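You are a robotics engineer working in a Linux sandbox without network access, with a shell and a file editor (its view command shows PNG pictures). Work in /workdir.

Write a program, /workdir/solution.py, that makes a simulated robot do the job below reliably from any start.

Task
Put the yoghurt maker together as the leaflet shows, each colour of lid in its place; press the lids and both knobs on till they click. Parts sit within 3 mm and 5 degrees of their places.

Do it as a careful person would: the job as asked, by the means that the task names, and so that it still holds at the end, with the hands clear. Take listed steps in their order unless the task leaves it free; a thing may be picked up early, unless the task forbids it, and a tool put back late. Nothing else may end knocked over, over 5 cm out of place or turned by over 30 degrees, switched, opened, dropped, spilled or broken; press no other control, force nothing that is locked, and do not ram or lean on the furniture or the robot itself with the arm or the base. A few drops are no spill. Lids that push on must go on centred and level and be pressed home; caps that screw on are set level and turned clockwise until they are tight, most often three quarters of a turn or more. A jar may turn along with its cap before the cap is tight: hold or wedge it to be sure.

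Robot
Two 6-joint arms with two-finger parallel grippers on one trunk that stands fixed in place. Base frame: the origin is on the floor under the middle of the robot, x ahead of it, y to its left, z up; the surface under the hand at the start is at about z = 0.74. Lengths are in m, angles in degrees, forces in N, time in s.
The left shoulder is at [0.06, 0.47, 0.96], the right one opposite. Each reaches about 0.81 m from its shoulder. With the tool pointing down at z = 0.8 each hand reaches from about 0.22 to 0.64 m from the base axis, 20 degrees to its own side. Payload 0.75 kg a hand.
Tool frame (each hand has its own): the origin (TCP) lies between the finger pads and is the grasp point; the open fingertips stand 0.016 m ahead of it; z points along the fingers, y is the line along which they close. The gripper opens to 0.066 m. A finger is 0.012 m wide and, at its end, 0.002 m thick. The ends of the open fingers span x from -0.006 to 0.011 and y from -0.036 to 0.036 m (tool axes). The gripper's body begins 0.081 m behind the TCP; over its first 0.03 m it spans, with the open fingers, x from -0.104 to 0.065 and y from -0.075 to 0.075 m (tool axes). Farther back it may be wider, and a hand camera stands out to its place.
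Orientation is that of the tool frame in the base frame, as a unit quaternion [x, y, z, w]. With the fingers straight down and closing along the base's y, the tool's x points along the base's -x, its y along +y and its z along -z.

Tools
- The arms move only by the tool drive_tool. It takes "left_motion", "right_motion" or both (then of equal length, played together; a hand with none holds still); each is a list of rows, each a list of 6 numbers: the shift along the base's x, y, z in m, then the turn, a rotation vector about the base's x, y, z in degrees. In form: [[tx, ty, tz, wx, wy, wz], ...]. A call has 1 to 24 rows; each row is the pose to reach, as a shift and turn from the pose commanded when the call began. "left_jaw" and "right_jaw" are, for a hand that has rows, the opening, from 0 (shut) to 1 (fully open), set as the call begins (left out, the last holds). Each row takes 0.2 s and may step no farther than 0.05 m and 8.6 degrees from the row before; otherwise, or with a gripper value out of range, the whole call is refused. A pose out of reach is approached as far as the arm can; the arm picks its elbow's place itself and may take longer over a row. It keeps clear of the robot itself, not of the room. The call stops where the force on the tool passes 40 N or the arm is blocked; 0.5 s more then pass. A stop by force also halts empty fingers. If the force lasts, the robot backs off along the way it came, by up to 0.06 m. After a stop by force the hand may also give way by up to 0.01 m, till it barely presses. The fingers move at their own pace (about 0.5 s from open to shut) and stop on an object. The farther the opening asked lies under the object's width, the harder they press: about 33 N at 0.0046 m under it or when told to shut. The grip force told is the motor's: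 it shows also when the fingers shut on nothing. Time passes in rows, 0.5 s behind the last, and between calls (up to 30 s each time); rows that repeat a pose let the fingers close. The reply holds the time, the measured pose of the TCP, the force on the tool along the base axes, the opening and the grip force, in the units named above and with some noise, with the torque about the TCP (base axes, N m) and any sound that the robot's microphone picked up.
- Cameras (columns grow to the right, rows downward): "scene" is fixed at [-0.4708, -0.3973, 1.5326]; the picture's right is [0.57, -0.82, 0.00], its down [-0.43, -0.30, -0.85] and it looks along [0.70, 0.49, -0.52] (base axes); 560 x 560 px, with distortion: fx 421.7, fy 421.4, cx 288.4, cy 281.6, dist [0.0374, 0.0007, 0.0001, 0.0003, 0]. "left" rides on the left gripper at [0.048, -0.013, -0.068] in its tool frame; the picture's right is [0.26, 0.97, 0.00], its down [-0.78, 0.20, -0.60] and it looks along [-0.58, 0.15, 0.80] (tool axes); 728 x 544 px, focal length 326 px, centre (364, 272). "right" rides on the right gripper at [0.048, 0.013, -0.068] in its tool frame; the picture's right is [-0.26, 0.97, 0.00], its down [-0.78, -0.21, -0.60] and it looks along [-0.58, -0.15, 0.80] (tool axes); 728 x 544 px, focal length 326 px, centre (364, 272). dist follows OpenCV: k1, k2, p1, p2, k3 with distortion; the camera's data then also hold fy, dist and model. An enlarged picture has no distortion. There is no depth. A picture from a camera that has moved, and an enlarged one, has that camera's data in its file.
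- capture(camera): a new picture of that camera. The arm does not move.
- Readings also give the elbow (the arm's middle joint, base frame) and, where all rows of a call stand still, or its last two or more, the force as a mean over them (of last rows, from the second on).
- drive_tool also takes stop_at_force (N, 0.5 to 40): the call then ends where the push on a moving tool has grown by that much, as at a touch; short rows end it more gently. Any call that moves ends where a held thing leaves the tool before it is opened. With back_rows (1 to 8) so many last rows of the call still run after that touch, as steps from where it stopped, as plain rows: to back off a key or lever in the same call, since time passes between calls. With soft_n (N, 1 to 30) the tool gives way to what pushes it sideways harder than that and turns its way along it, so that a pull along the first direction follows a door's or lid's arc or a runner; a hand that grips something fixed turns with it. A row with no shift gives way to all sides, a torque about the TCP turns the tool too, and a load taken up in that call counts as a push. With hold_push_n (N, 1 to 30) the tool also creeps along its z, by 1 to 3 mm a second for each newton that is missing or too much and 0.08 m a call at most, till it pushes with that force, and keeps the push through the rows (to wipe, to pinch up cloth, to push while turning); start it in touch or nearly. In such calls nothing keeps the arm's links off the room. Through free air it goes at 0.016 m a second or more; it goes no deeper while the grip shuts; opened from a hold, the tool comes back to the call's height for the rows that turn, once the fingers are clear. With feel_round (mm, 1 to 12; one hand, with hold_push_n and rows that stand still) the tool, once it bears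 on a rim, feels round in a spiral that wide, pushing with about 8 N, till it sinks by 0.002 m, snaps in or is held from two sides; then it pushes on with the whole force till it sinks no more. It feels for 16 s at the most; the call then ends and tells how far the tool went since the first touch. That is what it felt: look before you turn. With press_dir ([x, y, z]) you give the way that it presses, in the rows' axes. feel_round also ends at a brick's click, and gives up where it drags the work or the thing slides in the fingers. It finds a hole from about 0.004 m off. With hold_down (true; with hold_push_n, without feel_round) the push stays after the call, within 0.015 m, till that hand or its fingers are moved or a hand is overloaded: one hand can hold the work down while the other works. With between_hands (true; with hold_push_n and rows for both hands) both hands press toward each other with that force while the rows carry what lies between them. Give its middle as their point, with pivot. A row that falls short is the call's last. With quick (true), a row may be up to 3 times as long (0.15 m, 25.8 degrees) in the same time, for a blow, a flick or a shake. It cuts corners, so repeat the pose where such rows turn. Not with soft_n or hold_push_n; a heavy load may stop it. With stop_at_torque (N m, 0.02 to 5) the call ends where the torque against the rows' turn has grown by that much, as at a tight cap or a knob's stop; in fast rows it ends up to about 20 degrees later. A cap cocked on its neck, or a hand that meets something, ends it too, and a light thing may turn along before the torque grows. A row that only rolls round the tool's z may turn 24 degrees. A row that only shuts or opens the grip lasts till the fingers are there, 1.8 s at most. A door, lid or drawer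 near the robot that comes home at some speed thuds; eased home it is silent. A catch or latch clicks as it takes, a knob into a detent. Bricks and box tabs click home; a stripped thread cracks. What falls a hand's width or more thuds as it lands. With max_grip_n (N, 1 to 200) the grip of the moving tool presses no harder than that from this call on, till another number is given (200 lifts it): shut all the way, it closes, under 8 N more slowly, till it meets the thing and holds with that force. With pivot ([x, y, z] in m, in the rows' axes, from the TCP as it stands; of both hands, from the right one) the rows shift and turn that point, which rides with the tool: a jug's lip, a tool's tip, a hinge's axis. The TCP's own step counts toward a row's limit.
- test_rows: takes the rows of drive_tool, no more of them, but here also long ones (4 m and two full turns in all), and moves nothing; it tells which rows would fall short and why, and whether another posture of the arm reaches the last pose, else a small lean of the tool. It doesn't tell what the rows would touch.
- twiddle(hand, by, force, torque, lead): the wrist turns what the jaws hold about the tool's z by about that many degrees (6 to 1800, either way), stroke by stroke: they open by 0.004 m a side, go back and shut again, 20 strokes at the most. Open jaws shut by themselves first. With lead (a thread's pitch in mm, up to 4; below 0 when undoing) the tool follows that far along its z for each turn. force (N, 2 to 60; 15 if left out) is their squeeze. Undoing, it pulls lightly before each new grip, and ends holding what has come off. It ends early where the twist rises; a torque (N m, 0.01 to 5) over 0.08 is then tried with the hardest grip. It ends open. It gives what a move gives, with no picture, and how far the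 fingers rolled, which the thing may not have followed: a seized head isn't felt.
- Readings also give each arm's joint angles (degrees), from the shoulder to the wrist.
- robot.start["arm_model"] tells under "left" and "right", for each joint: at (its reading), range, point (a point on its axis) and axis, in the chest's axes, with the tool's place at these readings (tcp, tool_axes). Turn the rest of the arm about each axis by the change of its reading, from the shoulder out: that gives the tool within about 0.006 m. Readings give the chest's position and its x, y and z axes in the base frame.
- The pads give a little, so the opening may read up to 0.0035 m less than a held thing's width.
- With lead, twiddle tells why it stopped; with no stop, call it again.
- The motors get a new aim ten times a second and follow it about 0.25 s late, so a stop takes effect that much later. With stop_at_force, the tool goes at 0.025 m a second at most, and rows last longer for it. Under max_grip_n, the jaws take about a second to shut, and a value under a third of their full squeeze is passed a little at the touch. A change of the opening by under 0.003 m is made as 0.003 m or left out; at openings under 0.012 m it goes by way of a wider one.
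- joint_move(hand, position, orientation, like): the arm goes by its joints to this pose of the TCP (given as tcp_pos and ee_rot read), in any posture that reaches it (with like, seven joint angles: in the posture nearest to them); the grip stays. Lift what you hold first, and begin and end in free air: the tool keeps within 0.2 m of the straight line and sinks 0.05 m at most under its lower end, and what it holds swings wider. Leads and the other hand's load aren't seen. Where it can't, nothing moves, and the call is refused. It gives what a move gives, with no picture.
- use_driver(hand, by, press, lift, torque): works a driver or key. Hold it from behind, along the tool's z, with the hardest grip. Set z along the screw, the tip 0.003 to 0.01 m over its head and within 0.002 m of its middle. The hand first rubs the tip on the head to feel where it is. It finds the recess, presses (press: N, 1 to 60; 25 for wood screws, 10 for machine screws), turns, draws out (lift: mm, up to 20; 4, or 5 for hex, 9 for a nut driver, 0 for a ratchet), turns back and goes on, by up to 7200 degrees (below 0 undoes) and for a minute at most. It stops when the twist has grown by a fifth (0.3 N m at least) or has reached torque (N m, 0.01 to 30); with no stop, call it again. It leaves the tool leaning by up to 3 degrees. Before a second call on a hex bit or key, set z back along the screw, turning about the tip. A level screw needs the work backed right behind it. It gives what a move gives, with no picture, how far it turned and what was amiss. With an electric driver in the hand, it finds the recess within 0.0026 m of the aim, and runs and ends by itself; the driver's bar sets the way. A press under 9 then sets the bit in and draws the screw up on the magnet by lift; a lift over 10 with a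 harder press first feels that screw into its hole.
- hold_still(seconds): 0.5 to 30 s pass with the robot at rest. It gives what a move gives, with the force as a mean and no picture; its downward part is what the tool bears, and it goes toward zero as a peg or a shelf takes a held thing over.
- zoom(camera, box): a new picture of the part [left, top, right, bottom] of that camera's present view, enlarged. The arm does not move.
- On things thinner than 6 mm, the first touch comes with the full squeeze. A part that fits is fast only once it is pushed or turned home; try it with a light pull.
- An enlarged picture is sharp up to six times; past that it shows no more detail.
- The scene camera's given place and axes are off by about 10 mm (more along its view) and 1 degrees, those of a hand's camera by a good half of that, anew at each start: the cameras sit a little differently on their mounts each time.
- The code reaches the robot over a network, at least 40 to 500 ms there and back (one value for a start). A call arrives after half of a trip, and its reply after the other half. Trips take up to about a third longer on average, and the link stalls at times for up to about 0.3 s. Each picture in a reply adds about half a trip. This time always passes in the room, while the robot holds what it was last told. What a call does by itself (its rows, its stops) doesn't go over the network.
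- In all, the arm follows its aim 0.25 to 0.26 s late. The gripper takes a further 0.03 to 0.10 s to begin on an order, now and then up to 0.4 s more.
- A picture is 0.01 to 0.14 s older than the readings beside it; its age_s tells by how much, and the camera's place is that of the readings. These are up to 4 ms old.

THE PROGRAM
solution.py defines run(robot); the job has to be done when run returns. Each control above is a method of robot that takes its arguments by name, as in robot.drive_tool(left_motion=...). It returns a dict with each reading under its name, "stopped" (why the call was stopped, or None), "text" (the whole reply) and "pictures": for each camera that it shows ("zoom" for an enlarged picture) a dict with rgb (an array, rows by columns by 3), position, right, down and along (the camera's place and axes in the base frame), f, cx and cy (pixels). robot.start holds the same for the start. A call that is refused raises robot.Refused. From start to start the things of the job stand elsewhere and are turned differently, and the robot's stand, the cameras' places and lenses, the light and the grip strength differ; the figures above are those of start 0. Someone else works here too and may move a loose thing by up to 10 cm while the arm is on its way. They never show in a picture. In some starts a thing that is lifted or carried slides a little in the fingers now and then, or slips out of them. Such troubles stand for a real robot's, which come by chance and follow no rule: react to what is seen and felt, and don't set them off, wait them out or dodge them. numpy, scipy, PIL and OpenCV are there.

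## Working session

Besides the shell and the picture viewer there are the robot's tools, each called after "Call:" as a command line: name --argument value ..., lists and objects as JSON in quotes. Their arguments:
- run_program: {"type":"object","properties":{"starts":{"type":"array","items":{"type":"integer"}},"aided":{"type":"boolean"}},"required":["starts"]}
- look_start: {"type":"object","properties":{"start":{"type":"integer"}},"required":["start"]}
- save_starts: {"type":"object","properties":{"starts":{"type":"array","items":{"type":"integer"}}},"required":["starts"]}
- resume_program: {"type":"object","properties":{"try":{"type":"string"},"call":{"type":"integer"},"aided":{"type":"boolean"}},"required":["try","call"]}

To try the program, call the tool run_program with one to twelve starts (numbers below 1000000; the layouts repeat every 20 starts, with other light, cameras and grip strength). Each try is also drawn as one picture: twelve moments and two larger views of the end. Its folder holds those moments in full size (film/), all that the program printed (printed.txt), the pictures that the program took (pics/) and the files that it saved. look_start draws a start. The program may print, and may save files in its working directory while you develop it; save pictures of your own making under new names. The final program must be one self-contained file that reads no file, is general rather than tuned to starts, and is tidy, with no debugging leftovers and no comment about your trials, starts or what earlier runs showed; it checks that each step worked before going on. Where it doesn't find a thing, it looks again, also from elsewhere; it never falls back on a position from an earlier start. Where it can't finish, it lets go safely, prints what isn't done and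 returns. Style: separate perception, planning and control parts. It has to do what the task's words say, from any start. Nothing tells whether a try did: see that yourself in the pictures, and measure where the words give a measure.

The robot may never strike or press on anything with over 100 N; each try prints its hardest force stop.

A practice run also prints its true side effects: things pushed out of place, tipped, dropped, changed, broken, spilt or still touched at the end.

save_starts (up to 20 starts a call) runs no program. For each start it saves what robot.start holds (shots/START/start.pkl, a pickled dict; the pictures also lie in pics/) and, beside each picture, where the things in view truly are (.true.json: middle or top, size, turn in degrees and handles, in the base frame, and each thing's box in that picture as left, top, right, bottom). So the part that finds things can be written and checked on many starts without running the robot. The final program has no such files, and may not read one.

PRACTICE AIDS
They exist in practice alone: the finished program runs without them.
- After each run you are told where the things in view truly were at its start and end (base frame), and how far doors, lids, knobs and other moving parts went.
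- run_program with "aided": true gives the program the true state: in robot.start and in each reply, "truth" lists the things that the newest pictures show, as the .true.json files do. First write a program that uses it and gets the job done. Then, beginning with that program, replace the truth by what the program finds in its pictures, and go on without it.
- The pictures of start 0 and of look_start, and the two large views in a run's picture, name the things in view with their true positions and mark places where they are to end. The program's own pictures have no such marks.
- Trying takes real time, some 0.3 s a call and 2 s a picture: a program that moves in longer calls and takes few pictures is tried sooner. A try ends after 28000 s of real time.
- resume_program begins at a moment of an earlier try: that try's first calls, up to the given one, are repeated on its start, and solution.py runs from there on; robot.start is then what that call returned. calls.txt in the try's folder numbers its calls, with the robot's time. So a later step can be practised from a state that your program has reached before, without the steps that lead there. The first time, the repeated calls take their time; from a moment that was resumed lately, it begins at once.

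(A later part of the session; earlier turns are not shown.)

```bash
cd /workdir && ls && wc -l src/*.py && cat dev/build.sh
```

```text
__pycache__
dev
exp
pics
runs
shots
solution.py
src
start0
w
   13 src/00_head.py
   97 src/10_geometry.py
   86 src/20_shapes.py
  129 src/22_parts.py
  130 src/25_model.py
  203 src/30_fit.py
  127 src/32_find.py
  160 src/33_find_parts.py
   75 src/35_calibration.py
  126 src/40_world.py
  200 src/45_plan.py
  168 src/60_arm.py
  210 src/70_survey.py
  350 src/80_job.py
 2074 total
#!/bin/bash
# usage: dev/build.sh [extra files]  -> solution.py with the harness
cd /workdir; cat src/*.py "$@" dev/harness.py > solution.py; python3 -m py_compile solution.py && wc -l solution.py
```

```bash
cd /workdir && cat src/80_job.py
```

```text
# ---------------------------------------------------------------------------
# Control: fetching and fitting the parts.
# ---------------------------------------------------------------------------

TOUCH = 24      # N; the joints' friction alone can read as two thirds of this


class Slip(Trouble):
    """A part has left the fingers."""


class Carry:
    """One leg's work for one arm: taking a part and setting it down again."""

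    def __init__(self, surveyor, arm, leg):
        self.surveyor, self.world, self.arm, self.leg = surveyor, surveyor.world, arm, leg
        self.part, self.kind = leg.part, leg.part.kind

    @property
    def foot(self):
        return (self.arm.pose @ self.arm.held)[:3, 3]

    def holding(self, like, foot):
        return holding(self.arm.held, like, foot)

    def aloft(self, point):
        return np.r_[point[:2], self.world.travel_height()]

    def take(self):
        """Grasps and lifts the part."""
        self.grasp(self.sight_part(), self.part.pose)
        self.world.loose.remove(self.part)
        self.world.spots.append(self.part.foot.copy())
        self.lift()

    def sight_part(self):
        """Looks at the part from close above; gives the pose in which to grasp it."""
        world, arm, part, kind = self.world, self.arm, self.part, self.kind
        rise = sighting_rise(kind)
        high = max(world.travel_height() - part.foot[2] - kind.tips, rise)
        self.surveyor.use(arm)
        self.surveyor.travel(arm, backed(self.leg.take, high), backed(self.leg.take, rise), rest=2,
                             opening=FULL_OPENING)
        view = arm.look()
        fit = fit_standing(view, kind, part.foot, 3 * MM, world.screens(part), tries=2)
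        dbg('sighted',fit.support,fit.matched,(fit.pose[:3,3]-part.foot)/MM,fit.pose[2,3]/MM,colour_of(view,kind,fit.pose))
        if not fit.good(0.45, 40) or colour_of(view, kind, fit.pose) != part.colour:
            world.deserted.append(part)
            raise Trouble(f"the {kind.name} has gone from its place")
        if self.surveyor.base_is_gone(view):
            raise Trouble("the base has gone from its place")
        goal = shifted(self.leg.take, fit.pose[:3, 3] - part.foot)
        part.pose = fit.pose
        return goal

    def grasp(self, goal, pose):
        """Lowers the open fingers to the goal, and shuts them on the part that has this pose."""
        arm, kind = self.arm, self.kind
        above = backed(goal, kind.height - kind.tips + 6 * MM)
        for _ in range(3):
            arm.move(above, pace=0.015, opening=wide_for(kind))
            dbg('above',(carry(above,PINCH)-carry(arm.pose,PINCH))/MM)
            arm.aim(PINCH, carry(above, PINCH), 2.5 * MM, above)
            arm.move(goal, pace=0.012, stop_at_force=TOUCH)
            dbg('down',(carry(goal,PINCH)-carry(arm.pose,PINCH))/MM)
            arm.settle(goal, PINCH, 1.4 * MM)
            dbg('settled',(carry(goal,PINCH)-carry(arm.pose,PINCH))/MM)
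            if length(carry(goal, PINCH) - carry(arm.pose, PINCH)) < 3.5 * MM:
                break
        else:
            raise Trouble(f"something keeps the fingers from the {kind.name}")
        arm.set_opening(0)
        dbg('gripped',arm.opening/MM,arm.reply[arm.side+'_grip_force'])
        if abs(arm.opening - kind.width) > 4 * MM:
            raise Trouble(f"the fingers missed the {kind.name}")
        arm.held = inverse(arm.pose) @ pose
        arm.held[1, 3] = 0

    def lift(self):
        self.arm.rise(self.arm.held[:3, 3], self.world.travel_height())
        self.check_grip()

    def check_grip(self):
        if self.arm.opening < self.kind.width / 2:
            self.arm.held = None
            raise Slip(f"the {self.kind.name} has slipped from the fingers")

    def look_over(self, like, foot, target):
        """Brings the part near this foot, to where the camera sees the target, and measures how
        the part lies in the fingers. Gives the picture, and the part as a screen in it."""
        arm = self.arm
        over = self.holding(like, self.aloft(foot))
        self.surveyor.use(arm)
        self.surveyor.travel(arm, overlook(arm.model, self.world, over, target), rest=2)
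        self.check_grip()
        view = arm.look()
        for doubt in (1, 3):
            fit = fit_held(view, self.kind, arm.held, doubt)
            dbg('held',fit.support,fit.matched,difference(inverse(view.tool)@fit.pose,arm.held)/np.repeat([MM,DEG],3),arm.opening/MM)
            if fit.good(0.5 if doubt == 1 else 0.4, 30):
                arm.held = inverse(view.tool) @ fit.pose
                break
        return view, [(self.kind.shape, view.tool @ arm.held)]

    def put_down(self, like, spot):
        arm = self.arm
        if self.surveyor.base_is_gone(*self.look_over(like, spot, spot)):
            self.surveyor.find_base_again()
            raise Trouble("the base has gone from its place")
        arm.move(self.holding(like, self.aloft(spot)))
        self.check_grip()
        arm.move(self.holding(like, spot + 10 * MM * UP), stop_at_force=TOUCH)
        if self.foot[2] < spot[2] + 20 * MM:
            arm.move(self.holding(like, spot - 1 * MM * UP), pace=0.006)
        for _ in range(2):
            if 1 * MM < self.foot[2] - spot[2] < 10 * MM:
                arm.dip(arm.held[:3, 3], spot[2] - 1 * MM)
        dbg('put',(self.foot-spot)/MM,np.array(arm.reply[arm.side+'_wrist_force']))
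        self.check_grip()
        if self.foot[2] > spot[2] + 5 * MM:
            raise Trouble(f"something is in the way under the {self.kind.name}")
        self.part.pose = standing(np.r_[self.foot[:2], spot[2]])
        self.world.loose.append(self.part)
        self.let_go()

    def let_go(self):
        """Opens the fingers and draws them up clear of everything."""
        arm = self.arm
        arm.held = None
        arm.set_opening(max(wide_for(self.kind), arm.opening))
        arm.rise(PINCH, self.world.travel_height() + 8 * MM)

    def give_up(self):
        """Leaves the hand empty and clear; a part that it still holds is set down first."""
        places = parking_places(self.world, self.leg) if self.arm.held is not None else ()
        for like, spot in islice(places, 4):
            with suppress(Trouble):
                self.lift()
                return self.put_down(like, spot)
            if self.arm.held is None:
                break
        self.let_go()


class Fitting(Carry):
    """A carry that ends with the part home in its seat."""

    PUSHES = (30, 35, 35)       # N, till the part clicks
    NUDGES = [(0, 0, 0)] * 3 + [1.5 * MM * level(angle * DEG) for angle in (0, 180, 90, 270)]

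    def __init__(self, surveyor, arm, leg, seat):
        super().__init__(surveyor, arm, leg)
        self.seat = seat

    def clicked(self):
        return "snap" in self.arm.sounds

    def insert(self):
        """Sets the part into its seat and lets go. One that slips out may have fallen into it."""
        self.arm.sounds = ""
        with suppress(Slip):
            for nudge in self.NUDGES:
                home = self.sight_seat() + nudge
                if self.enter(home) and self.push_home(home):
                    break
                self.lift()
            else:
                raise Trouble(f"the {self.seat.name} does not go in")
        self.seat.filled = True
        self.let_go()

    def sight_seat(self):
        """Looks at the seat past the held part; gives the point for the part's foot."""
        world, seat = self.world, self.seat
        view, screens = self.look_over(self.leg.leave, world.foot_of(seat), world.aim_for(seat))
        if not self.surveyor.track_base(view, screens):
            self.surveyor.find_base_again()
            raise Trouble("the base has gone from its place")
        if tilt_of(self.leg.leave @ self.arm.held) > 8 * DEG:
            raise Trouble(f"the {self.kind.name} has turned in the fingers")
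        if seat.under:
            foot = world.foot_of(seat.under)
            fit = fit_in_play(view, seat.under.kind, foot, screens + world.screens(seat.under))
            dbg('under',fit.support,fit.matched,(fit.pose[:3,3]-foot)/MM)
            if fit.good(0.55, 40):
                return world.foot_of(seat) + flat(fit.pose[:3, 3] - foot)
        return world.foot_of(seat)

    def enter(self, home):
        """Lowers the part into the mouth of its seat, and tells whether it went in."""
        arm, point, mouth = self.arm, self.arm.held[:3, 3], home + self.kind.lead * UP
        slope = arm.model.levers(arm.joints, point)[Arm.SHOULDER[0]]
        top, near, hover = (self.holding(self.leg.leave, place) for place in (
            self.aloft(home), mouth + 12 * MM * UP, mouth + 4.5 * MM * slope / slope[2]))
        arm.move(top, near)
        self.check_grip()
        for _ in range(4):
            arm.move(hover, pace=0.01)
            if 2 * MM < self.foot[2] - mouth[2] < 8 * MM:
                break
        dbg('hover',(self.foot-home)/MM)
        arm.aim(point, mouth, 0.6 * MM, hover)
        dbg('aimed',(self.foot-home)/MM,tilt_of(arm.pose@arm.held)/DEG)
        arm.dip(point, mouth[2] - 5.5 * MM)
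        dbg('dipped',(self.foot-home)/MM,tilt_of(arm.pose@arm.held)/DEG,np.array(arm.reply[arm.side+'_wrist_force']))
        if self.foot[2] > mouth[2] - 3 * MM:
            arm.press(shifted(arm.pose, -2 * MM * UP), point, 6)
            dbg('urged',(self.foot-home)/MM,tilt_of(arm.pose@arm.held)/DEG,np.array(arm.reply[arm.side+'_wrist_force']))
        self.check_grip()
        return self.foot[2] < mouth[2] - 2.5 * MM or self.clicked()

    def push_home(self, home):
        """Presses the part till it clicks, or eases it down; tells whether it is to stay."""
        arm, kind = self.arm, self.kind
        for force in self.PUSHES if kind.clicks else (4, 8):
            goal = self.holding(arm.pose, np.r_[self.foot[:2], home[2] - 1 * MM])
            arm.press(goal, carry(arm.held, kind.tips * UP), force)
            dbg('pressed',force,(self.foot-home)/MM,tilt_of(arm.pose@arm.held)/DEG,np.array(arm.reply[arm.side+'_wrist_force']),arm.opening/MM)
            if self.clicked() if kind.clicks else self.foot[2] < home[2] + 2 * MM:
                return True
        return kind.clicks and self.foot[2] < home[2] + 4 * MM

    def confirm(self):
        """Makes sure by sight that the part is home. One that has not clicked or stands proud
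        is pressed with the fingertips; one that has missed its seat is fitted anew."""
        world, seat, kind = self.world, self.seat, self.kind
        for force in (*self.PUSHES, None):
            pose = self.surveyor.inspect(self.arm, seat)
            if pose is None:
                break
            if world.sits(seat, pose) and (self.clicked() or not kind.clicks or force is None):
                return
            if force is None:
                break
            if kind.clicks and (self.clicked() or world.offset(seat, pose)[2] < kind.lead / 2):
                self.press_top(pose, force)
            else:
                seat.filled = False
                self.grasp_again(pose)
                self.lift()
                self.insert()
        if not self.clicked():
            seat.filled = False
            raise Trouble(f"the {seat.name} is not in its place")

    def press_top(self, pose, force):
        """Presses on the middle of the part with the shut fingers."""
        arm, rotation = self.arm, self.leg.leave[:3, :3]
        tip, top = lowest_tip(rotation), carry(pose, self.kind.height * UP)
        high, hover, low = (pose_of(place - rotation @ tip, rotation)
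                            for place in (self.aloft(top), top + 6 * MM * UP, top - 1 * MM * UP))
        self.surveyor.travel(arm, high, opening=0)
        arm.move(hover, pace=0.01)
        arm.aim(tip, top, 1.5 * MM, hover)
        arm.press(low, tip, force)
        arm.move(high)

    def grasp_again(self, pose):
        """Grasps the part where it is seen on the base."""
        middle = self.kind.tips * UP
        goal = shifted(self.leg.leave, carry(pose, middle) - middle - self.world.foot_of(self.seat))
        high = self.aloft(carry(goal, PINCH)) + 15 * MM * UP
        self.surveyor.travel(self.arm, shifted(goal, high - carry(goal, PINCH)))
        self.grasp(goal, pose)

    def centre_dome(self):
        """Slides the dome by its knob to the middle of the play that it has on the base."""
        world, arm = self.world, self.arm
        for _ in range(5):
            pose = self.surveyor.inspect(arm, world.dome)
            if pose is None or length(flat(world.offset(world.dome, pose))) < 1.5 * MM:
                return
            home = world.foot_of(self.seat)
            dbg('NOTE centring',world.offset(world.dome,pose)/MM)
            self.grasp_again(standing(home + flat(world.offset(world.dome, pose))))
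            arm.settle(self.holding(arm.pose, home), arm.held[:3, 3], 0.6 * MM)
            self.let_go()


class Assembler:
    """Brings the parts to their seats, one at a time and in the leaflet's order."""

    LEGS = 4
    SETBACKS = 20

    def __init__(self, robot):
        self.robot, self.world = robot, World()
        self.surveyor = Surveyor(robot, self.world)
        self.arms = {arm.model: arm for arm in self.surveyor.arms}

    def assemble(self):
        self.surveyor.read_leaflet(self.surveyor.calibrate())
        self.surveyor.find_box()
        self.surveyor.survey()
        self.work()

    def work(self):
        setbacks = 0
        while empty := self.world.next_seats():
            try:
                self.fill(next_seat(self.arms, self.world, empty))
            except Trouble as trouble:
                dbg('TROUBLE',trouble)
                setbacks += 1
                if setbacks > self.SETBACKS:
                    raise Failure(str(trouble)) from trouble
                print(f"Looking again: {trouble}.")
                self.surveyor.find_base_again()
                self.surveyor.survey()

    def fill(self, seat):
        """Brings a part to the seat, by way of the table where one grasp will not do."""
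        for _ in range(self.LEGS):
            leg = plan_leg(self.arms, self.world, seat)
            if leg is None:
                break
            job = Fitting(self.surveyor, self.arms[leg.model], leg, seat)
            dbg('=====',seat.name,seat.colour,job.arm.side,'tilt',TILTS[leg.tilt]/DEG,'from',leg.part.foot/MM,'spot',leg.spot)
            try:
                job.take()
                if leg.spot is not None:
                    job.put_down(leg.leave, leg.spot)
                    continue
                job.insert()
                job.confirm()
                if seat is self.world.handle:
                    job.centre_dome()
                return
            except (Trouble, Failure, self.robot.Refused):
                job.give_up()
                raise
        raise Trouble(f"no way was found to fit the {seat.name}")

    def withdraw(self):
        """Takes both hands away from the work."""
        for arm in self.surveyor.nearest_first():
            self.surveyor.rest(arm)


def run(robot):
    assembler = Assembler(robot)
    mishaps = (Trouble, Failure, robot.Refused)
    try:
        assembler.assemble()
        print("The yoghurt maker is put together.")
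    except mishaps as mishap:
        left = ", ".join(seat.name for seat in assembler.world.seats if not seat.filled)
        print(f"Stopped: {mishap}. Not fitted: {left}.")
    with suppress(*mishaps):
        assembler.withdraw()
```

```bash
cd /workdir && cat src/60_arm.py src/70_survey.py
```

```text
# ---------------------------------------------------------------------------
# Control: one arm, moved by true poses.
# ---------------------------------------------------------------------------


class Failure(Exception):
    """A step that cannot be done."""


class Trouble(Exception):
    """Things are not as they were last seen, or a move has gone amiss."""


class Arm:
    """Moves a hand along true poses, making up for the friction in its soft joints."""

    # A joint sticks while its command lies within SLACK of where it is, less SAG.
    SLACK = np.array([0.25, 0.65, 0.5, 0.2, 0.2, 0.2]) * DEG
    SAG = np.array([0, 1.0, 0.6, 0, 0, 0]) * DEG
    STIFFNESS = np.array([77, 260, 280, 55, 76, 50])    # N m a radian
    SHOULDER, WRIST = [1], [3, 4]
    MOST_ROWS = 24

    def __init__(self, robot, side):
        self.robot, self.side = robot, side
        self.model = ArmModel(robot.start, side)
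        self.slack = np.zeros(6)
        self.fingers_known = False
        self.sounds = ""
        self.held = None        # the pose, in the tool's frame, of the part between the fingers
        self.note(robot.start)

    def note(self, reply):
        self.reply = reply
        self.sounds += str(reply.get("heard", ""))
        self.opening = reply[f"{self.side}_opening"]
        self.joints = self.model.chain.solve(
            tool_reading(reply, self.side), np.radians(reply[f"{self.side}_joint angles"])[JOINTS])

    @property
    def pose(self):
        return self.model.tool(self.joints)

    def call(self, rows, opening=None, **options):
        """One call of drive_tool; the rows are twists in m and radians."""
        if opening is not None:
            options[f"{self.side}_jaw"] = float(np.clip(opening / FULL_OPENING, 0, 1))
        options[f"{self.side}_motion"] = (np.array(rows) / np.repeat([1, DEG], 3)).tolist()
        self.note(self.robot.drive_tool(**options))

    def drive(self, path, torques=0.0, **options):
        """Drives through joint angles, one set a row, with the torques on top. A joint that is to
        stand still is told the middle of its slack. Tells whether the arm was not stopped."""
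        joints, slack, commands = self.joints, self.slack, []
        for target in path:
            step, joints = target - joints, target
            slack = np.clip(slack + 4 * step, -self.SLACK, self.SLACK) * (np.abs(step) > 1e-5)
            commands.append(joints - self.SAG + slack)
        forward = self.model.chain.forward
        self.call(difference(forward(np.array(commands) + torques / self.STIFFNESS),
                             forward(self.joints - self.SAG + self.slack)), **options)
        self.slack = np.clip(slack + joints - self.joints, -self.SLACK, self.SLACK)
        return not self.reply["stopped"]

    def path(self, goals, pace):
        """Joint angles along straight lines through the goals, easing off at each; `pace` is the
        longest step of a row."""
        path, start = [self.joints], self.pose
        for goal in goals:
            twist = difference(goal, start)
            count = int(1.5 * max(length(twist[:3]) / pace, length(twist[3:]) / (6 * DEG))) + 1
            for share in np.arange(1, count + 1) / count:
                pose = between(start, goal, share ** 2 * (3 - 2 * share))
                path.append(self.model.joints_for(pose, path[-1]))
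            start = goal
        return path[1:]

    def move(self, *goals, pace=0.03, rest=0, **options):
        """Moves through the goals, and waits `rest` rows. Tells whether it was not stopped."""
        path = self.path(goals, pace)
        path, stalls = np.array(path + path[-1:] * rest), 0
        while len(path):
            rows = np.array_split(path, -(-len(path) // self.MOST_ROWS))[0]
            if not self.drive(rows, **options):
                return False
            gaps = np.linalg.norm((self.model.tool(rows) - self.pose)[:, :3, 3], axis=1)
            short = "out of reach" in self.reply["text"] and gaps[-1] > 15 * MM
            stalls += short
            if stalls > 3:
                raise Trouble(f"the {self.side} arm falls short of its way")
            path = path[gaps.argmin() if short else len(rows):]
        return True

    def rise(self, point, height):
        """Goes straight up until a point of the tool is at this height, unless it is there."""
        missing = height - carry(self.pose, point)[2]
        if missing > 3 * MM:
            self.move(shifted(self.pose, missing * UP))

    def turned(self, which, point, target):
        """Joint angles, changed in these joints alone, that bring a point of the tool to the
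        target; with a single joint, to its height."""
        joints, axes = self.joints.copy(), slice(3 - len(which), 3)
        for _ in range(2):
            miss = target - carry(self.model.tool(joints), point)
            joints[which] += np.linalg.solve(self.model.levers(joints, point)[which, axes].T,
                                             miss[axes])
        return joints

    def dip(self, point, height):
        """Brings a point of the tool to this height by the shoulder alone, whose arc is true
        however the other joints stick."""
        self.drive(np.linspace(self.joints, self.turned(self.SHOULDER, point, height * UP), 3)[1:])

    def aim(self, point, target, within, fallback):
        """Turns the wrist till a dip would bring the point to the target. Where the wrist alone
        cannot do it, the whole arm first goes to the pose `fallback`."""
        for allowed in np.linspace(within, within + 0.7 * MM, 14):
            low = self.turned(self.SHOULDER, point, target)
            if length(carry(self.model.tool(low), point) - target) < allowed:
                return True
            joints = self.turned(self.SHOULDER + self.WRIST, point, target)
            joints[self.SHOULDER] = self.joints[self.SHOULDER]
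            if np.abs(joints - self.joints).max() < 1.5 * DEG:
                self.drive([joints])
            else:
                self.move(fallback, pace=0.01)
        return False

    def settle(self, goal, point, within):
        """Nudges till a point of the tool is where the goal has it, and tells whether it is."""
        target = carry(goal, point)
        for _ in range(4):
            if not self.aim(point, target, within, goal):
                break
            if abs(carry(self.pose, point)[2] - target[2]) > within:
                self.dip(point, target[2])
            if np.abs(carry(self.pose, point) - target).max() < within:
                return True
        return False

    def press(self, goal, point, force):
        """Goes to the goal, pushes straight down at a point of the tool, and lets up again.
        A command that merely lay deeper would push outward as much as down."""
        path = self.path([goal], 0.006)
        shares = [0] * len(path) + [0.2, 0.4, 0.6, 0.8, 1, 1, 1, 1, 0.6, 0.3, 0]
        torques = np.outer(shares, self.model.levers(path[-1], point) @ (-force * UP))
        self.drive(path + path[-1:] * (len(shares) - len(path)), torques)

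    def set_opening(self, opening):
        self.call(np.zeros((1, 6)), opening)

    def picture(self):
        """A new picture of the hand's camera, and the joint angles at which it was taken."""
        picture = self.robot.capture(camera=self.side)["pictures"][self.side]
        reading = camera_reading(picture) @ inverse(self.model.mount)
        return picture, self.model.chain.solve(reading, self.joints)

    def view(self, picture, joints):
        view = View(picture, self.model.camera(joints))
        view.tool = self.model.tool(joints)
        view.covered = finger_mask(view, view.tool, self.opening, 4 if self.fingers_known else 25)
        return view

    def look(self):
        return self.view(*self.picture())


# ---------------------------------------------------------------------------
# Control: looking round.
# ---------------------------------------------------------------------------


class Surveyor:
    """Moves the hands' cameras about to learn the arms' errors and where things are."""

    # Distance, swing, slant and roll of the views of the base from which an arm is calibrated.
    TOUR = [(0.28, 0, 25, 0), (0.24, 25, 35, -15), (0.20, 20, 15, 20), (0.18, 0, 5, 0),
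            (0.20, -25, 20, -15), (0.22, -20, 45, 20), (0.20, 5, 48, -5), (0.17, 0, 28, 0)]
    # The points of the table at which each camera is aimed to see all that its arm can reach.
    AIMS = {"left": [(0.46, 0.08), (0.34, 0.16), (0.42, 0.34), (0.56, 0.30)],
            "right": [(0.33, -0.08), (0.48, -0.12), (0.62, -0.18), (0.66, -0.33), (0.48, -0.29),
                      (0.33, -0.26)]}
    # Swing, slant and distance of each round of such views, and the least worth of a find.
    ROUNDS = [(0, 20, 0.28, 0.45), (25, 10, 0.24, 0.45), (-25, 30, 0.3, 0.38)]

    def __init__(self, robot, world):
        self.robot, self.world = robot, world
        self.arms = [Arm(robot, side) for side in ("left", "right")]
        self.calibration = Calibration(arm.model for arm in self.arms)
        self.active = None

    def use(self, arm):
        """Gives the table to this arm."""
        if self.active not in (None, arm):
            self.rest(self.active)
        self.active = arm

    def nearest_first(self):
        return sorted(self.arms, key=lambda arm: arm is not self.active)

    def travel(self, arm, goal, *onward, **options):
        """Takes a hand over the table to the goal, and straight on from there."""
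        corners = route(arm.model, self.world, arm.pose, goal)
        return arm.move(*corners, *onward, pace=0.042, **options)

    def rest(self, arm):
        self.travel(arm, rest_pose(arm.model))

    def look_at(self, arm, target, distance, *angles):
        """A picture of the target and its joint angles, or None if the arm can't get a view."""
        pose = viewpoint(arm.model, self.world, target, distance, *angles)
        if pose is None or arm.held is not None:
            return None
        self.use(arm)
        self.travel(arm, pose, rest=2, opening=FULL_OPENING)
        return arm.picture()

    def calibrate(self):
        """Learns both arms' errors from the base; gives the pictures that were taken."""
        for arm in self.arms:
            self.rest(arm)
            self.learn_fingers(arm)
        shots = [(arm, shot) for arm in self.arms for shot in self.tour(arm)]
        return [arm.view(*shot) for arm, shot in shots]

    def read_leaflet(self, views):
        """Finds the leaflet behind the base and reads from it where each colour of lid goes;
        takes more pictures where these do not show it."""
        world = self.world
        for arm, swing in product(self.nearest_first(), (0, 20, -20)):
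            fit = find_leaflet(views, flat(world.base[:3, 3]) + [0.16, 0, TABLE])
            dbg('leaflet',fit.support,fit.matched,fit.pose[:3,3]/MM,bearing(fit.pose[:3,0])/DEG)
            if fit.good(0.4, 100):
                world.leaflet = fit.pose
                if colours := read_plan(views, fit.pose):
                    for seat, colour in zip(world.lids, colours):
                        seat.colour = colour
                    return
            shots = [self.look_at(arm, carry(world.leaflet, PLAN_CENTRE), distance, swing * DEG,
                                  45 * DEG) for distance in (0.28, 0.22)]
            views = views + [arm.view(*shot) for shot in shots if shot]
        raise Failure("the leaflet could not be read")

    def find_box(self):
        """Settles which of the bowl's six like sides bears the control box."""
        for sixth in (0, 0, 1, -1, 2, -2, 3):
            base = self.world.base @ standing(0, sixth * 60 * DEG)
            for arm in self.arms[::-1]:
                shot = self.look_at(arm, carry(base, SHAFT), 0.18, 0, 30 * DEG)
                if shot and shows_box(arm.view(*shot), base):
                    self.world.base = base
                    return
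        raise Failure("the control box was not found")

    def track_base(self, view, screens=(), without=None):
        """Follows a small move of the base, and tells whether the picture showed it."""
        fit = fit_base(view, self.world.maker(without), self.world.base, screens)
        dbg('base',fit.support,fit.matched,difference(fit.pose,self.world.base)/np.repeat([MM,DEG],3))
        if fit.good(0.4, 60):
            self.world.base = on_table(fit.pose)
        return fit.good(0.4, 60)

    def base_is_gone(self, view, screens=()):
        """Whether a picture that was taken for another end shows the base's place without it."""
        world = self.world
        screens = [*screens, *((part.kind.shape, part.pose) for part in world.loose)]
        fit = fit_base(view, world.maker(), world.base, screens)
        dbg('mind',fit.support,fit.matched)
        return fit.refuted()

    def find_base_again(self):
        world = self.world
        for distance, swing in ((0.26, 0), (0.32, 20), (0.32, -20)):
            for arm in self.nearest_first():
                shot = self.look_at(arm, world.base[:3, 3] + 0.04 * UP, distance, swing * DEG)
                if shot is None:
                    continue
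                view = arm.view(*shot)
                if self.track_base(view):
                    return
                fit = find_base(view, world.maker(), (2 * MM, 0.5 * DEG))
                if fit and fit.good(0.45, 200):
                    world.base = on_table(fit.pose)
                    return self.find_box()
        raise Failure("the base was not found again")

    def inspect(self, arm, seat):
        """The pose of the part that lies in or on this seat, or None if no picture shows one."""
        world, sightings = self.world, []
        stances = [overlook(arm.model, world, arm.pose, world.aim_for(seat))] + [
            viewpoint(arm.model, world, world.foot_of(seat), 0.18, swing * DEG, slant * DEG)
            for swing, slant in ((0, 35), (25, 20), (-25, 20))]
        for stance in (stance for stance in stances if stance is not None):
            self.travel(arm, stance, rest=2, opening=FULL_OPENING)
            view = arm.look()
            self.track_base(view, without=seat)
            screens = world.screens(seat)
            for method in (fit_seated, fit_perched):
                fit = method(view, seat.kind, world.foot_of(seat), screens)
                colour = colour_of(view, seat.kind, fit.pose, screens)
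                dbg('seated' if method is fit_seated else 'perched',arm.sounds,fit.support,fit.matched,world.offset(seat,fit.pose)/MM,tilt_of(fit.pose)/DEG,colour,world.sits(seat,fit.pose))
                if fit.good(0.5, 20) and colour == seat.colour:
                    if world.sits(seat, fit.pose):
                        return fit.pose
                    sightings.append(fit)
        return max(sightings, key=lambda fit: fit.support).pose if sightings else None

    def survey(self):
        """Finds the loose parts and the bare spots of the table; looks again from other angles
        while a part is missing."""
        world, views = self.world, []
        for swing, slant, distance, least in self.ROUNDS:
            for arm in self.nearest_first():
                shots = [self.look_at(arm, np.r_[aim, TRAY], distance, swing * DEG, slant * DEG)
                         for aim in self.AIMS[arm.side]]
                views += [arm.view(*shot) for shot in shots if shot]
            world.loose = find_parts(views, world.wanted(), world.is_free, world.deserted, least)
            if len(world.loose) == len(world.wanted()):
                break
        if not world.spots:
            feet = [part.foot for part in world.loose] + [world.foot_of(world.timer)]
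            world.spots = bare_spots(views, feet)
            dbg('spots',len(world.spots))

    def learn_fingers(self, arm):
        lens, fit = find_fingers(self.robot.start["pictures"][arm.side], arm.model.mount)
        if not fit.good(0.8) or arm.opening < FULL_OPENING - 1 * MM:
            arm.set_opening(FULL_OPENING)
            lens, fit = find_fingers(arm.picture()[0], arm.model.mount)
        if fit.good(0.7):
            self.calibration.add_fingers(arm.model, lens, fit)
            arm.fingers_known = True

    def tour(self, arm):
        """Looks at the base from all sides; gives the pictures that showed it."""
        shots = []
        for aim in self.AIMS[arm.side] if self.world.base is None else ():
            shot = self.look_at(arm, np.r_[aim, TABLE], 0.32)
            if shot and self.sight_base(arm, *shot):
                shots.append(shot)
                break
        if self.world.base is None:
            raise Failure("the base was not found")
        for distance, *angles in self.TOUR * 2:
            shot = self.look_at(arm, self.world.base[:3, 3] + 0.04 * UP, distance,
                                *np.radians(angles))
            if shot and self.sight_base(arm, *shot):
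                shots.append(shot)
            if len(shots) >= len(self.TOUR):
                break
        if len(shots) < 4:
            raise Failure(f"the {arm.side} camera does not make out the base")
        return shots

    def sight_base(self, arm, picture, joints):
        """Adds a picture of the base to the calibration, and tells whether it showed it."""
        view, calibration, fit = arm.view(picture, joints), self.calibration, None
        if calibration.stands:
            base = calibration.base()
            twists = np.hstack([1.5 * calibration.doubts(arm.model, joints),
                                freedom(view.eye, base[:3, 3], [1 * MM] * 3, [0.3 * DEG] * 3)])
            fit = EdgeFitter(view, EMPTY_BASE, base, twists).fit(3, 500)
            dbg('sight',arm.side,fit.support,fit.matched,fit.strain,difference(fit.pose,base)/np.repeat([MM,DEG],3))
        if fit is None or not fit.good(0.5, 300):
            learnt = sum(sighting[0] is arm.model for sighting in calibration.sightings) > 1
            fit = find_base(view, EMPTY_BASE, (3 * MM, 1 * DEG) if learnt else (10 * MM, 4 * DEG))
            dbg('find_base',fit and (fit.support,fit.matched,fit.pose[:3,3]))
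            if fit is None or not fit.good(0.5, 300):
                return False
            if learnt or not calibration.stands:
                calibration.add_stand(fit.pose)
        calibration.add_sighting(arm.model, joints, view, fit)
        self.world.base = calibration.base()
        self.world.leaflet = pose_of(self.world.base[:3, 3] + [0.11, 0, 0], LEAFLET_LEAN)
        return True
```

```bash
cd /workdir && cat src/40_world.py src/45_plan.py
```

```text
# ---------------------------------------------------------------------------
# Planning: what is known of the table, and how a hand keeps clear of it.
# ---------------------------------------------------------------------------

STAND_FRONT, STAND_TOP = 0.19, 0.84     # the robot's own stand, which overlooks the table


@dataclass(eq=False)
class Seat:
    """A place in the finished maker, in the base's frame."""

    name: str
    kind: Kind
    place: np.ndarray
    colour: str             # for a lid, None until the leaflet is read
    under: "Seat" = None    # the seat whose part bears this one
    filled: bool = False


class World:
    """The base, the leaflet, the loose parts, and the seats with what is fitted in them."""

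    def __init__(self):
        self.base = None
        self.leaflet = None
        self.loose = []
        self.deserted = []      # parts as they were thought to stand where none was found
        self.spots = []         # points of the table and the tray on which a part stands firmly
        self.timer = Seat("timer knob", TIMER_KNOB, SHAFT, "black")
        self.jars = [Seat(f"jar {k + 1}", JAR, socket, "terracotta")
                     for k, socket in enumerate(SOCKETS)]
        self.lids = [Seat(f"lid of {jar.name}", LID, jar.place + JAR_SHOULDER * UP, None, jar)
                     for jar in self.jars]
        self.dome = Seat("dome", DOME, DOME_SEAT, "clear")
        self.handle = Seat("dome knob", DOME_KNOB, DOME_SEAT + DOME_TOP * UP, "green", self.dome)
        self.steps = [[self.timer], self.jars, self.lids, [self.dome], [self.handle]]
        self.seats = [seat for step in self.steps for seat in step]

    def foot_of(self, seat):
        return carry(self.base, seat.place)

    def aim_for(self, seat):
        """The point to look at so as to see the seat and much of the base."""
        return carry(self.base, seat.place * [0.4, 0.4, 1])

    def offset(self, seat, pose):
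        """How far the top of a part with this pose lies from where it belongs in the seat."""
        top = seat.kind.rim[1] * UP
        return carry(pose, top) - self.foot_of(seat) - top

    def sits(self, seat, pose):
        offset = self.offset(seat, pose)
        return length(flat(offset)) < 3.5 * MM and offset[2] < 2 * MM and tilt_of(pose) < 5 * DEG

    def next_seats(self):
        """The empty seats of the first step that is not finished."""
        empty = ([seat for seat in step if not seat.filled] for step in self.steps)
        return next(filter(None, empty), [])

    def wanted(self):
        """Kind and colour of each part that is not fitted yet."""
        return [(seat.kind, seat.colour) for seat in self.seats if not seat.filled]

    def maker(self, without=None):
        """Shape of the base with what is fitted to it."""
        fitted = [seat for seat in self.seats if seat.filled and seat is not without]
        return sum((seat.kind.shape.at(seat.place) for seat in fitted), EMPTY_BASE)

    def screens(self, without=None):
        """Shapes and poses of the things that may hide a part."""
        return ([(part.kind.shape, part.pose) for part in self.loose if part is not without]
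                + [(self.maker(without), self.base)])

    def drums(self, without=None):
        """Upright cylinders round everything but one part or seat: x, y, radius and top."""
        bodies = [(part.foot, part.kind) for part in self.loose if part is not without]
        bodies += [(self.foot_of(seat), seat.kind) for seat in self.seats
                   if seat.filled and seat is not without]
        drums = [(*foot[:2], kind.radius, foot[2] + (DOME_TOP if kind is DOME else kind.height))
                 for foot, kind in bodies]
        if self.base is not None:
            drums.append((*self.base[:2, 3], BASE_RADIUS, TABLE + DOME_SEAT[2]))
            drums.append((*self.base[:2, 3], LIP[0] + 1 * MM, TABLE + LIP[1]))
            for side in (-1, 1):
                corner = carry(self.base, SHAFT + [0, side * 22 * MM, 0])
                drums.append((*corner[:2], 32 * MM, corner[2]))
        return np.reshape(drums, (-1, 4))

    def room_at(self, spot, kind):
        """The gap that would be left round a part standing on this spot."""
        drums = self.drums()
        return (np.linalg.norm(drums[:, :2] - spot[:2], axis=1) - drums[:, 2]).min() - kind.radius

    def clearance(self, points, without=None):
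        """Distance of each point from the nearest thing in the room, the table aside."""
        gaps = np.hypot(np.maximum(points[..., 0] - STAND_FRONT, 0),
                        np.maximum(points[..., 2] - STAND_TOP, 0))
        for x, y, radius, top in self.drums(without):
            beside = np.hypot(points[..., 0] - x, points[..., 1] - y) - radius
            gaps = np.minimum(gaps, np.hypot(np.maximum(beside, 0),
                                             np.maximum(points[..., 2] - top, 0)))
        if self.leaflet is not None:
            up, left, out = np.moveaxis(carry(inverse(self.leaflet), points), -1, 0)
            beyond = [up - LEAFLET_SIZE[0], np.abs(left) - LEAFLET_SIZE[1] / 2, out]
            gaps = np.minimum(gaps, np.linalg.norm(np.maximum(beyond, 0), axis=0))
        return gaps

    def hand_gaps(self, poses, opening, without=None):
        """The clearance of each point of a hand at each of a stack of poses."""
        local = hand_points(opening)
        points = local @ np.swapaxes(poses[..., :3, :3], -1, -2) + poses[..., None, :3, 3]
        over_table = np.where(local[:, 2] < -20 * MM, np.maximum(points[..., 2] - TRAY, 0), np.inf)
        return np.minimum(self.clearance(points, without), over_table)

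    def is_free(self, point):
        """Whether a point of the table lies outside the maker and in front of the leaflet."""
        if length(flat(point - self.base[:3, 3])) < BASE_RADIUS + 0.01:
            return False
        up, left, out = carry(inverse(self.leaflet), point)
        return out > 0 or abs(left) > LEAFLET_SIZE[1] / 2

    def travel_height(self):
        """The height at which things pass over all that stands on the table."""
        return max(self.drums()[:, 3].max(initial=0), TRAY + JAR.height) + 0.02


# ---------------------------------------------------------------------------
# Planning: where to look from, and how to come at a part or a seat.
# ---------------------------------------------------------------------------

SIGHT = unit(np.array([-0.3, 0, 0.95]))     # the camera's freest line of sight, in tool axes
TILTS = np.arange(0, 49, 4) * DEG
SWINGS = np.arange(-84, 85, 12) * DEG
RELAY_COST = 1.0
AWKWARD_COST = 3.0                          # of a grasp with the wrist nearly straight


def viewpoint(model, world, target, distance, swing=0.0, slant=20 * DEG, roll=0.0):
    """A pose from which the camera sees the target, as near as can be to the one described: the
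    line of sight slants from the vertical, and swings from the arm's own heading."""
    changes = np.array([(farther, lower) for farther in np.arange(0, 0.2, 0.02)
                        for lower in np.arange(-20, 45, 5) * DEG])
    changes = changes[np.argsort(np.hypot(changes[:, 0] / 0.1, changes[:, 1] / (20 * DEG)))]
    poses = []
    for farther, lower in changes:
        rotation = (tool_rotation(model.heading_to(target) + swing, slant + lower - 18 * DEG)
                    @ turn(roll * SIGHT))
        reach = model.lens()[:3, 3] + (distance + farther) * SIGHT
        poses.append(pose_of(target - rotation @ reach, rotation))
    poses = np.array(poses)
    good = ((poses[:, 2, 3] > world.travel_height() + 0.045) & model.reaches(poses)
            & (world.hand_gaps(poses, FULL_OPENING).min(-1) > 0.04))
    return poses[good][0] if good.any() else None


def overlook(model, world, above, target, height=0.19):
    """A pose turned like `above`, and no lower, from which the camera sees the target."""
    eye = (above @ model.lens())[:3, 3]
    sight = above[:3, :3] @ SIGHT
    rise = max(target[2] + height * -sight[2] - eye[2], 0)
    shift = target + sight * (eye[2] + rise - target[2]) / sight[2] - eye
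    inward = -level(model.heading_to(above[:3, 3]))
    poses = np.array([shifted(above, share * shift + back * inward)
                      for share in (1, 0.7, 0.4, 0) for back in (0, 0.02, 0.04, 0.06)])
    good = model.reaches(poses) & (world.hand_gaps(poses, FULL_OPENING).min(-1) > 0.015)
    return poses[good][0] if good.any() else above


def rest_pose(model):
    """Beside the work, high and out of the other arm's way."""
    shoulder = model.chain.shoulder
    return pose_of([shoulder[0] + 0.26, 0.87 * shoulder[1], TABLE + 0.24],
                   tool_rotation(-np.sign(shoulder[1]) * 15 * DEG, 0))


def route(model, world, start, goal):
    """The corners of a way over the table to the goal that keeps clear of the leaflet."""
    def drawn_in(pose, by):
        return shifted(pose, -by * level(model.heading_to(pose[:3, 3])))

    def room(corners):
        poses = np.array([between(a, b, share) for a, b in zip([start] + corners, corners)
                          for share in np.linspace(0, 1, 12)])
        return world.hand_gaps(poses, FULL_OPENING).min(-1)

    ways = [[goal]]
    for by in (0.04, 0.08, 0.12, 0.16):
        ways += [[drawn_in(start, by), goal], [drawn_in(goal, by), goal],
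                 [drawn_in(start, by), drawn_in(goal, by), goal]]
    enough = min(0.03, 0.8 * room([goal])[[0, -1]].min())
    return next((way for way in ways if room(way).min() >= enough), None) or max(
        ways, key=lambda way: room(way).min())


def lowest_tip(rotation):
    """The lowest point between the fingertips, in the frame of a tool that is turned so."""
    tips = finger_sections(0)[0, 0] * [1, 0, 1]
    return tips[np.argmin(tips @ rotation[2])]


def grasp_pose(kind, foot, heading, tilt):
    """The tool's pose when it holds an upright part that has its foot here."""
    rotation = tool_rotation(heading, tilt)
    below = rotation[2] @ (PINCH - lowest_tip(rotation))
    return pose_of(foot + (kind.tips + below) * UP - rotation @ PINCH, rotation)


def holding(held, like, foot):
    """The tool's pose, turned much like the given one, with the held part upright here."""
    rotation = turn(aligning((like @ held)[:3, 2], UP)) @ like[:3, :3]
    return pose_of(foot - rotation @ held[:3, 3], rotation)


def wide_for(kind):
    """The opening with which the fingers pass a part."""
    return max(kind.width + 12 * MM, 24 * MM)


def backed(poses, rise):
    """The poses drawn back along their fingers until they are higher by this much."""
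    return shifted(poses, poses[..., :3, 2] * rise / poses[..., 2:3, 2])


def sighting_rise(kind):
    """How far over its grasp the hand takes a last look at a part."""
    return kind.height - kind.tips + 0.028


class Stances:
    """The best way, for each tilt, in which an arm can hold a part at one place."""

    def __init__(self, model, world, kind, foot, taken=None):
        """`taken` is the part itself, if the hand comes empty to fetch it."""
        heading = model.heading_to(foot)
        poses = np.array([[grasp_pose(kind, foot, heading + swing, tilt) for swing in SWINGS]
                          for tilt in TILTS])
        lift = world.travel_height() - foot[2]
        costs = np.where(model.stretch(poses) < model.REACH[1], (SWINGS / (70 * DEG)) ** 2, np.inf)
        costs[costs < np.inf] += np.where(
            model.reaches(shifted(poses[costs < np.inf], lift * UP)), 0, np.inf)
        near = poses[costs < np.inf]
        rises = np.array([0, 0.5, 1]) * sighting_rise(kind) if taken else [0]
        gaps = np.min([world.hand_gaps(backed(near, rise), wide_for(kind), taken)
                       for rise in rises], axis=0)
        tight = (np.maximum(1 - gaps / (14 * MM), 0) ** 2).sum(-1)
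        costs[costs < np.inf] += np.where(gaps.min(-1, initial=1) > 1.2 * MM,
                                          0.15 * tight + AWKWARD_COST * ~model.reaches(near), np.inf)
        self.costs = costs.min(1)
        self.poses = poses[np.arange(len(TILTS)), costs.argmin(1)]


@dataclass
class Leg:
    """One carry of a part by one arm: to its seat, or to a spot where it changes hands."""

    cost: float
    model: ArmModel
    part: Part
    tilt: int               # index into TILTS
    take: np.ndarray
    leave: np.ndarray
    spot: np.ndarray = None


def best_leg(model, part, taking, leaving, spot=None):
    tilting = (TILTS / (25 * DEG)) ** 2 * (1 if spot is None else 0.4)
    costs = taking.costs + leaving.costs + tilting
    best = np.argmin(costs)
    return Leg(costs[best], model, part, best, taking.poses[best], leaving.poses[best], spot)


def relay_spots(models, world, kind, count=5):
    """Free spots, apart from each other, that lie well for both arms."""
    def worth(spot):
        room = world.room_at(spot, kind)
        far = max(length(flat(spot - model.chain.shoulder)) for model in models)
        return min(room, 0.035) - max(far, 0.55) if room > 0.015 else -np.inf

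    chosen = []
    for spot in sorted(world.spots, key=worth, reverse=True):
        if len(chosen) < count and worth(spot) > -np.inf and all(
                length(spot - other) > 0.028 for other in chosen):
            chosen.append(spot)
    return chosen


def plan_leg(models, world, seat):
    """The next carry toward filling the seat, or None if no part can be brought there."""
    kind = seat.kind
    parts = [part for part in world.loose if (part.kind, part.colour) == (kind, seat.colour)]
    fitting = {model: Stances(model, world, kind, world.foot_of(seat)) for model in models}
    taking = {(model, part): Stances(model, world, kind, part.foot, part)
              for model in models for part in parts}
    legs = [best_leg(model, part, stances, fitting[model])
            for (model, part), stances in taking.items()]
    if kind is not DOME and min((leg.cost for leg in legs), default=0) > RELAY_COST:
        for spot in relay_spots(models, world, kind):
            relayed = Part(kind, standing(spot), seat.colour)
            there = {model: Stances(model, world, kind, spot, relayed) for model in models}
            onward = min(best_leg(model, relayed, there[model], fitting[model]).cost
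                         for model in models)
            for (model, part), stances in taking.items():
                legs.append(best_leg(model, part, stances, there[model], spot))
                legs[-1].cost += onward + RELAY_COST
    return min((leg for leg in legs if leg.cost < np.inf), key=lambda leg: leg.cost, default=None)


def parking_places(world, leg):
    """Poses and spots for setting down the part of a leg that is broken off, the nearest to
    its old place first."""
    kind, old, tried = leg.part.kind, leg.part.foot, []
    for spot in sorted(world.spots, key=lambda spot: length(spot - old)):
        if world.room_at(spot, kind) > 6 * MM and all(length(spot - t) > 0.04 for t in tried):
            stances = Stances(leg.model, world, kind, spot)
            if stances.costs[leg.tilt] < np.inf:
                tried.append(spot)
                yield stances.poses[leg.tilt], spot
    yield leg.take, old


def next_seat(models, world, seats):
    """Of these seats the one farthest from the arms, since the hand leans over the nearer ones."""
    return max(seats, key=lambda seat: min(length(flat(world.foot_of(seat) - model.chain.shoulder))
                                           for model in models))
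```

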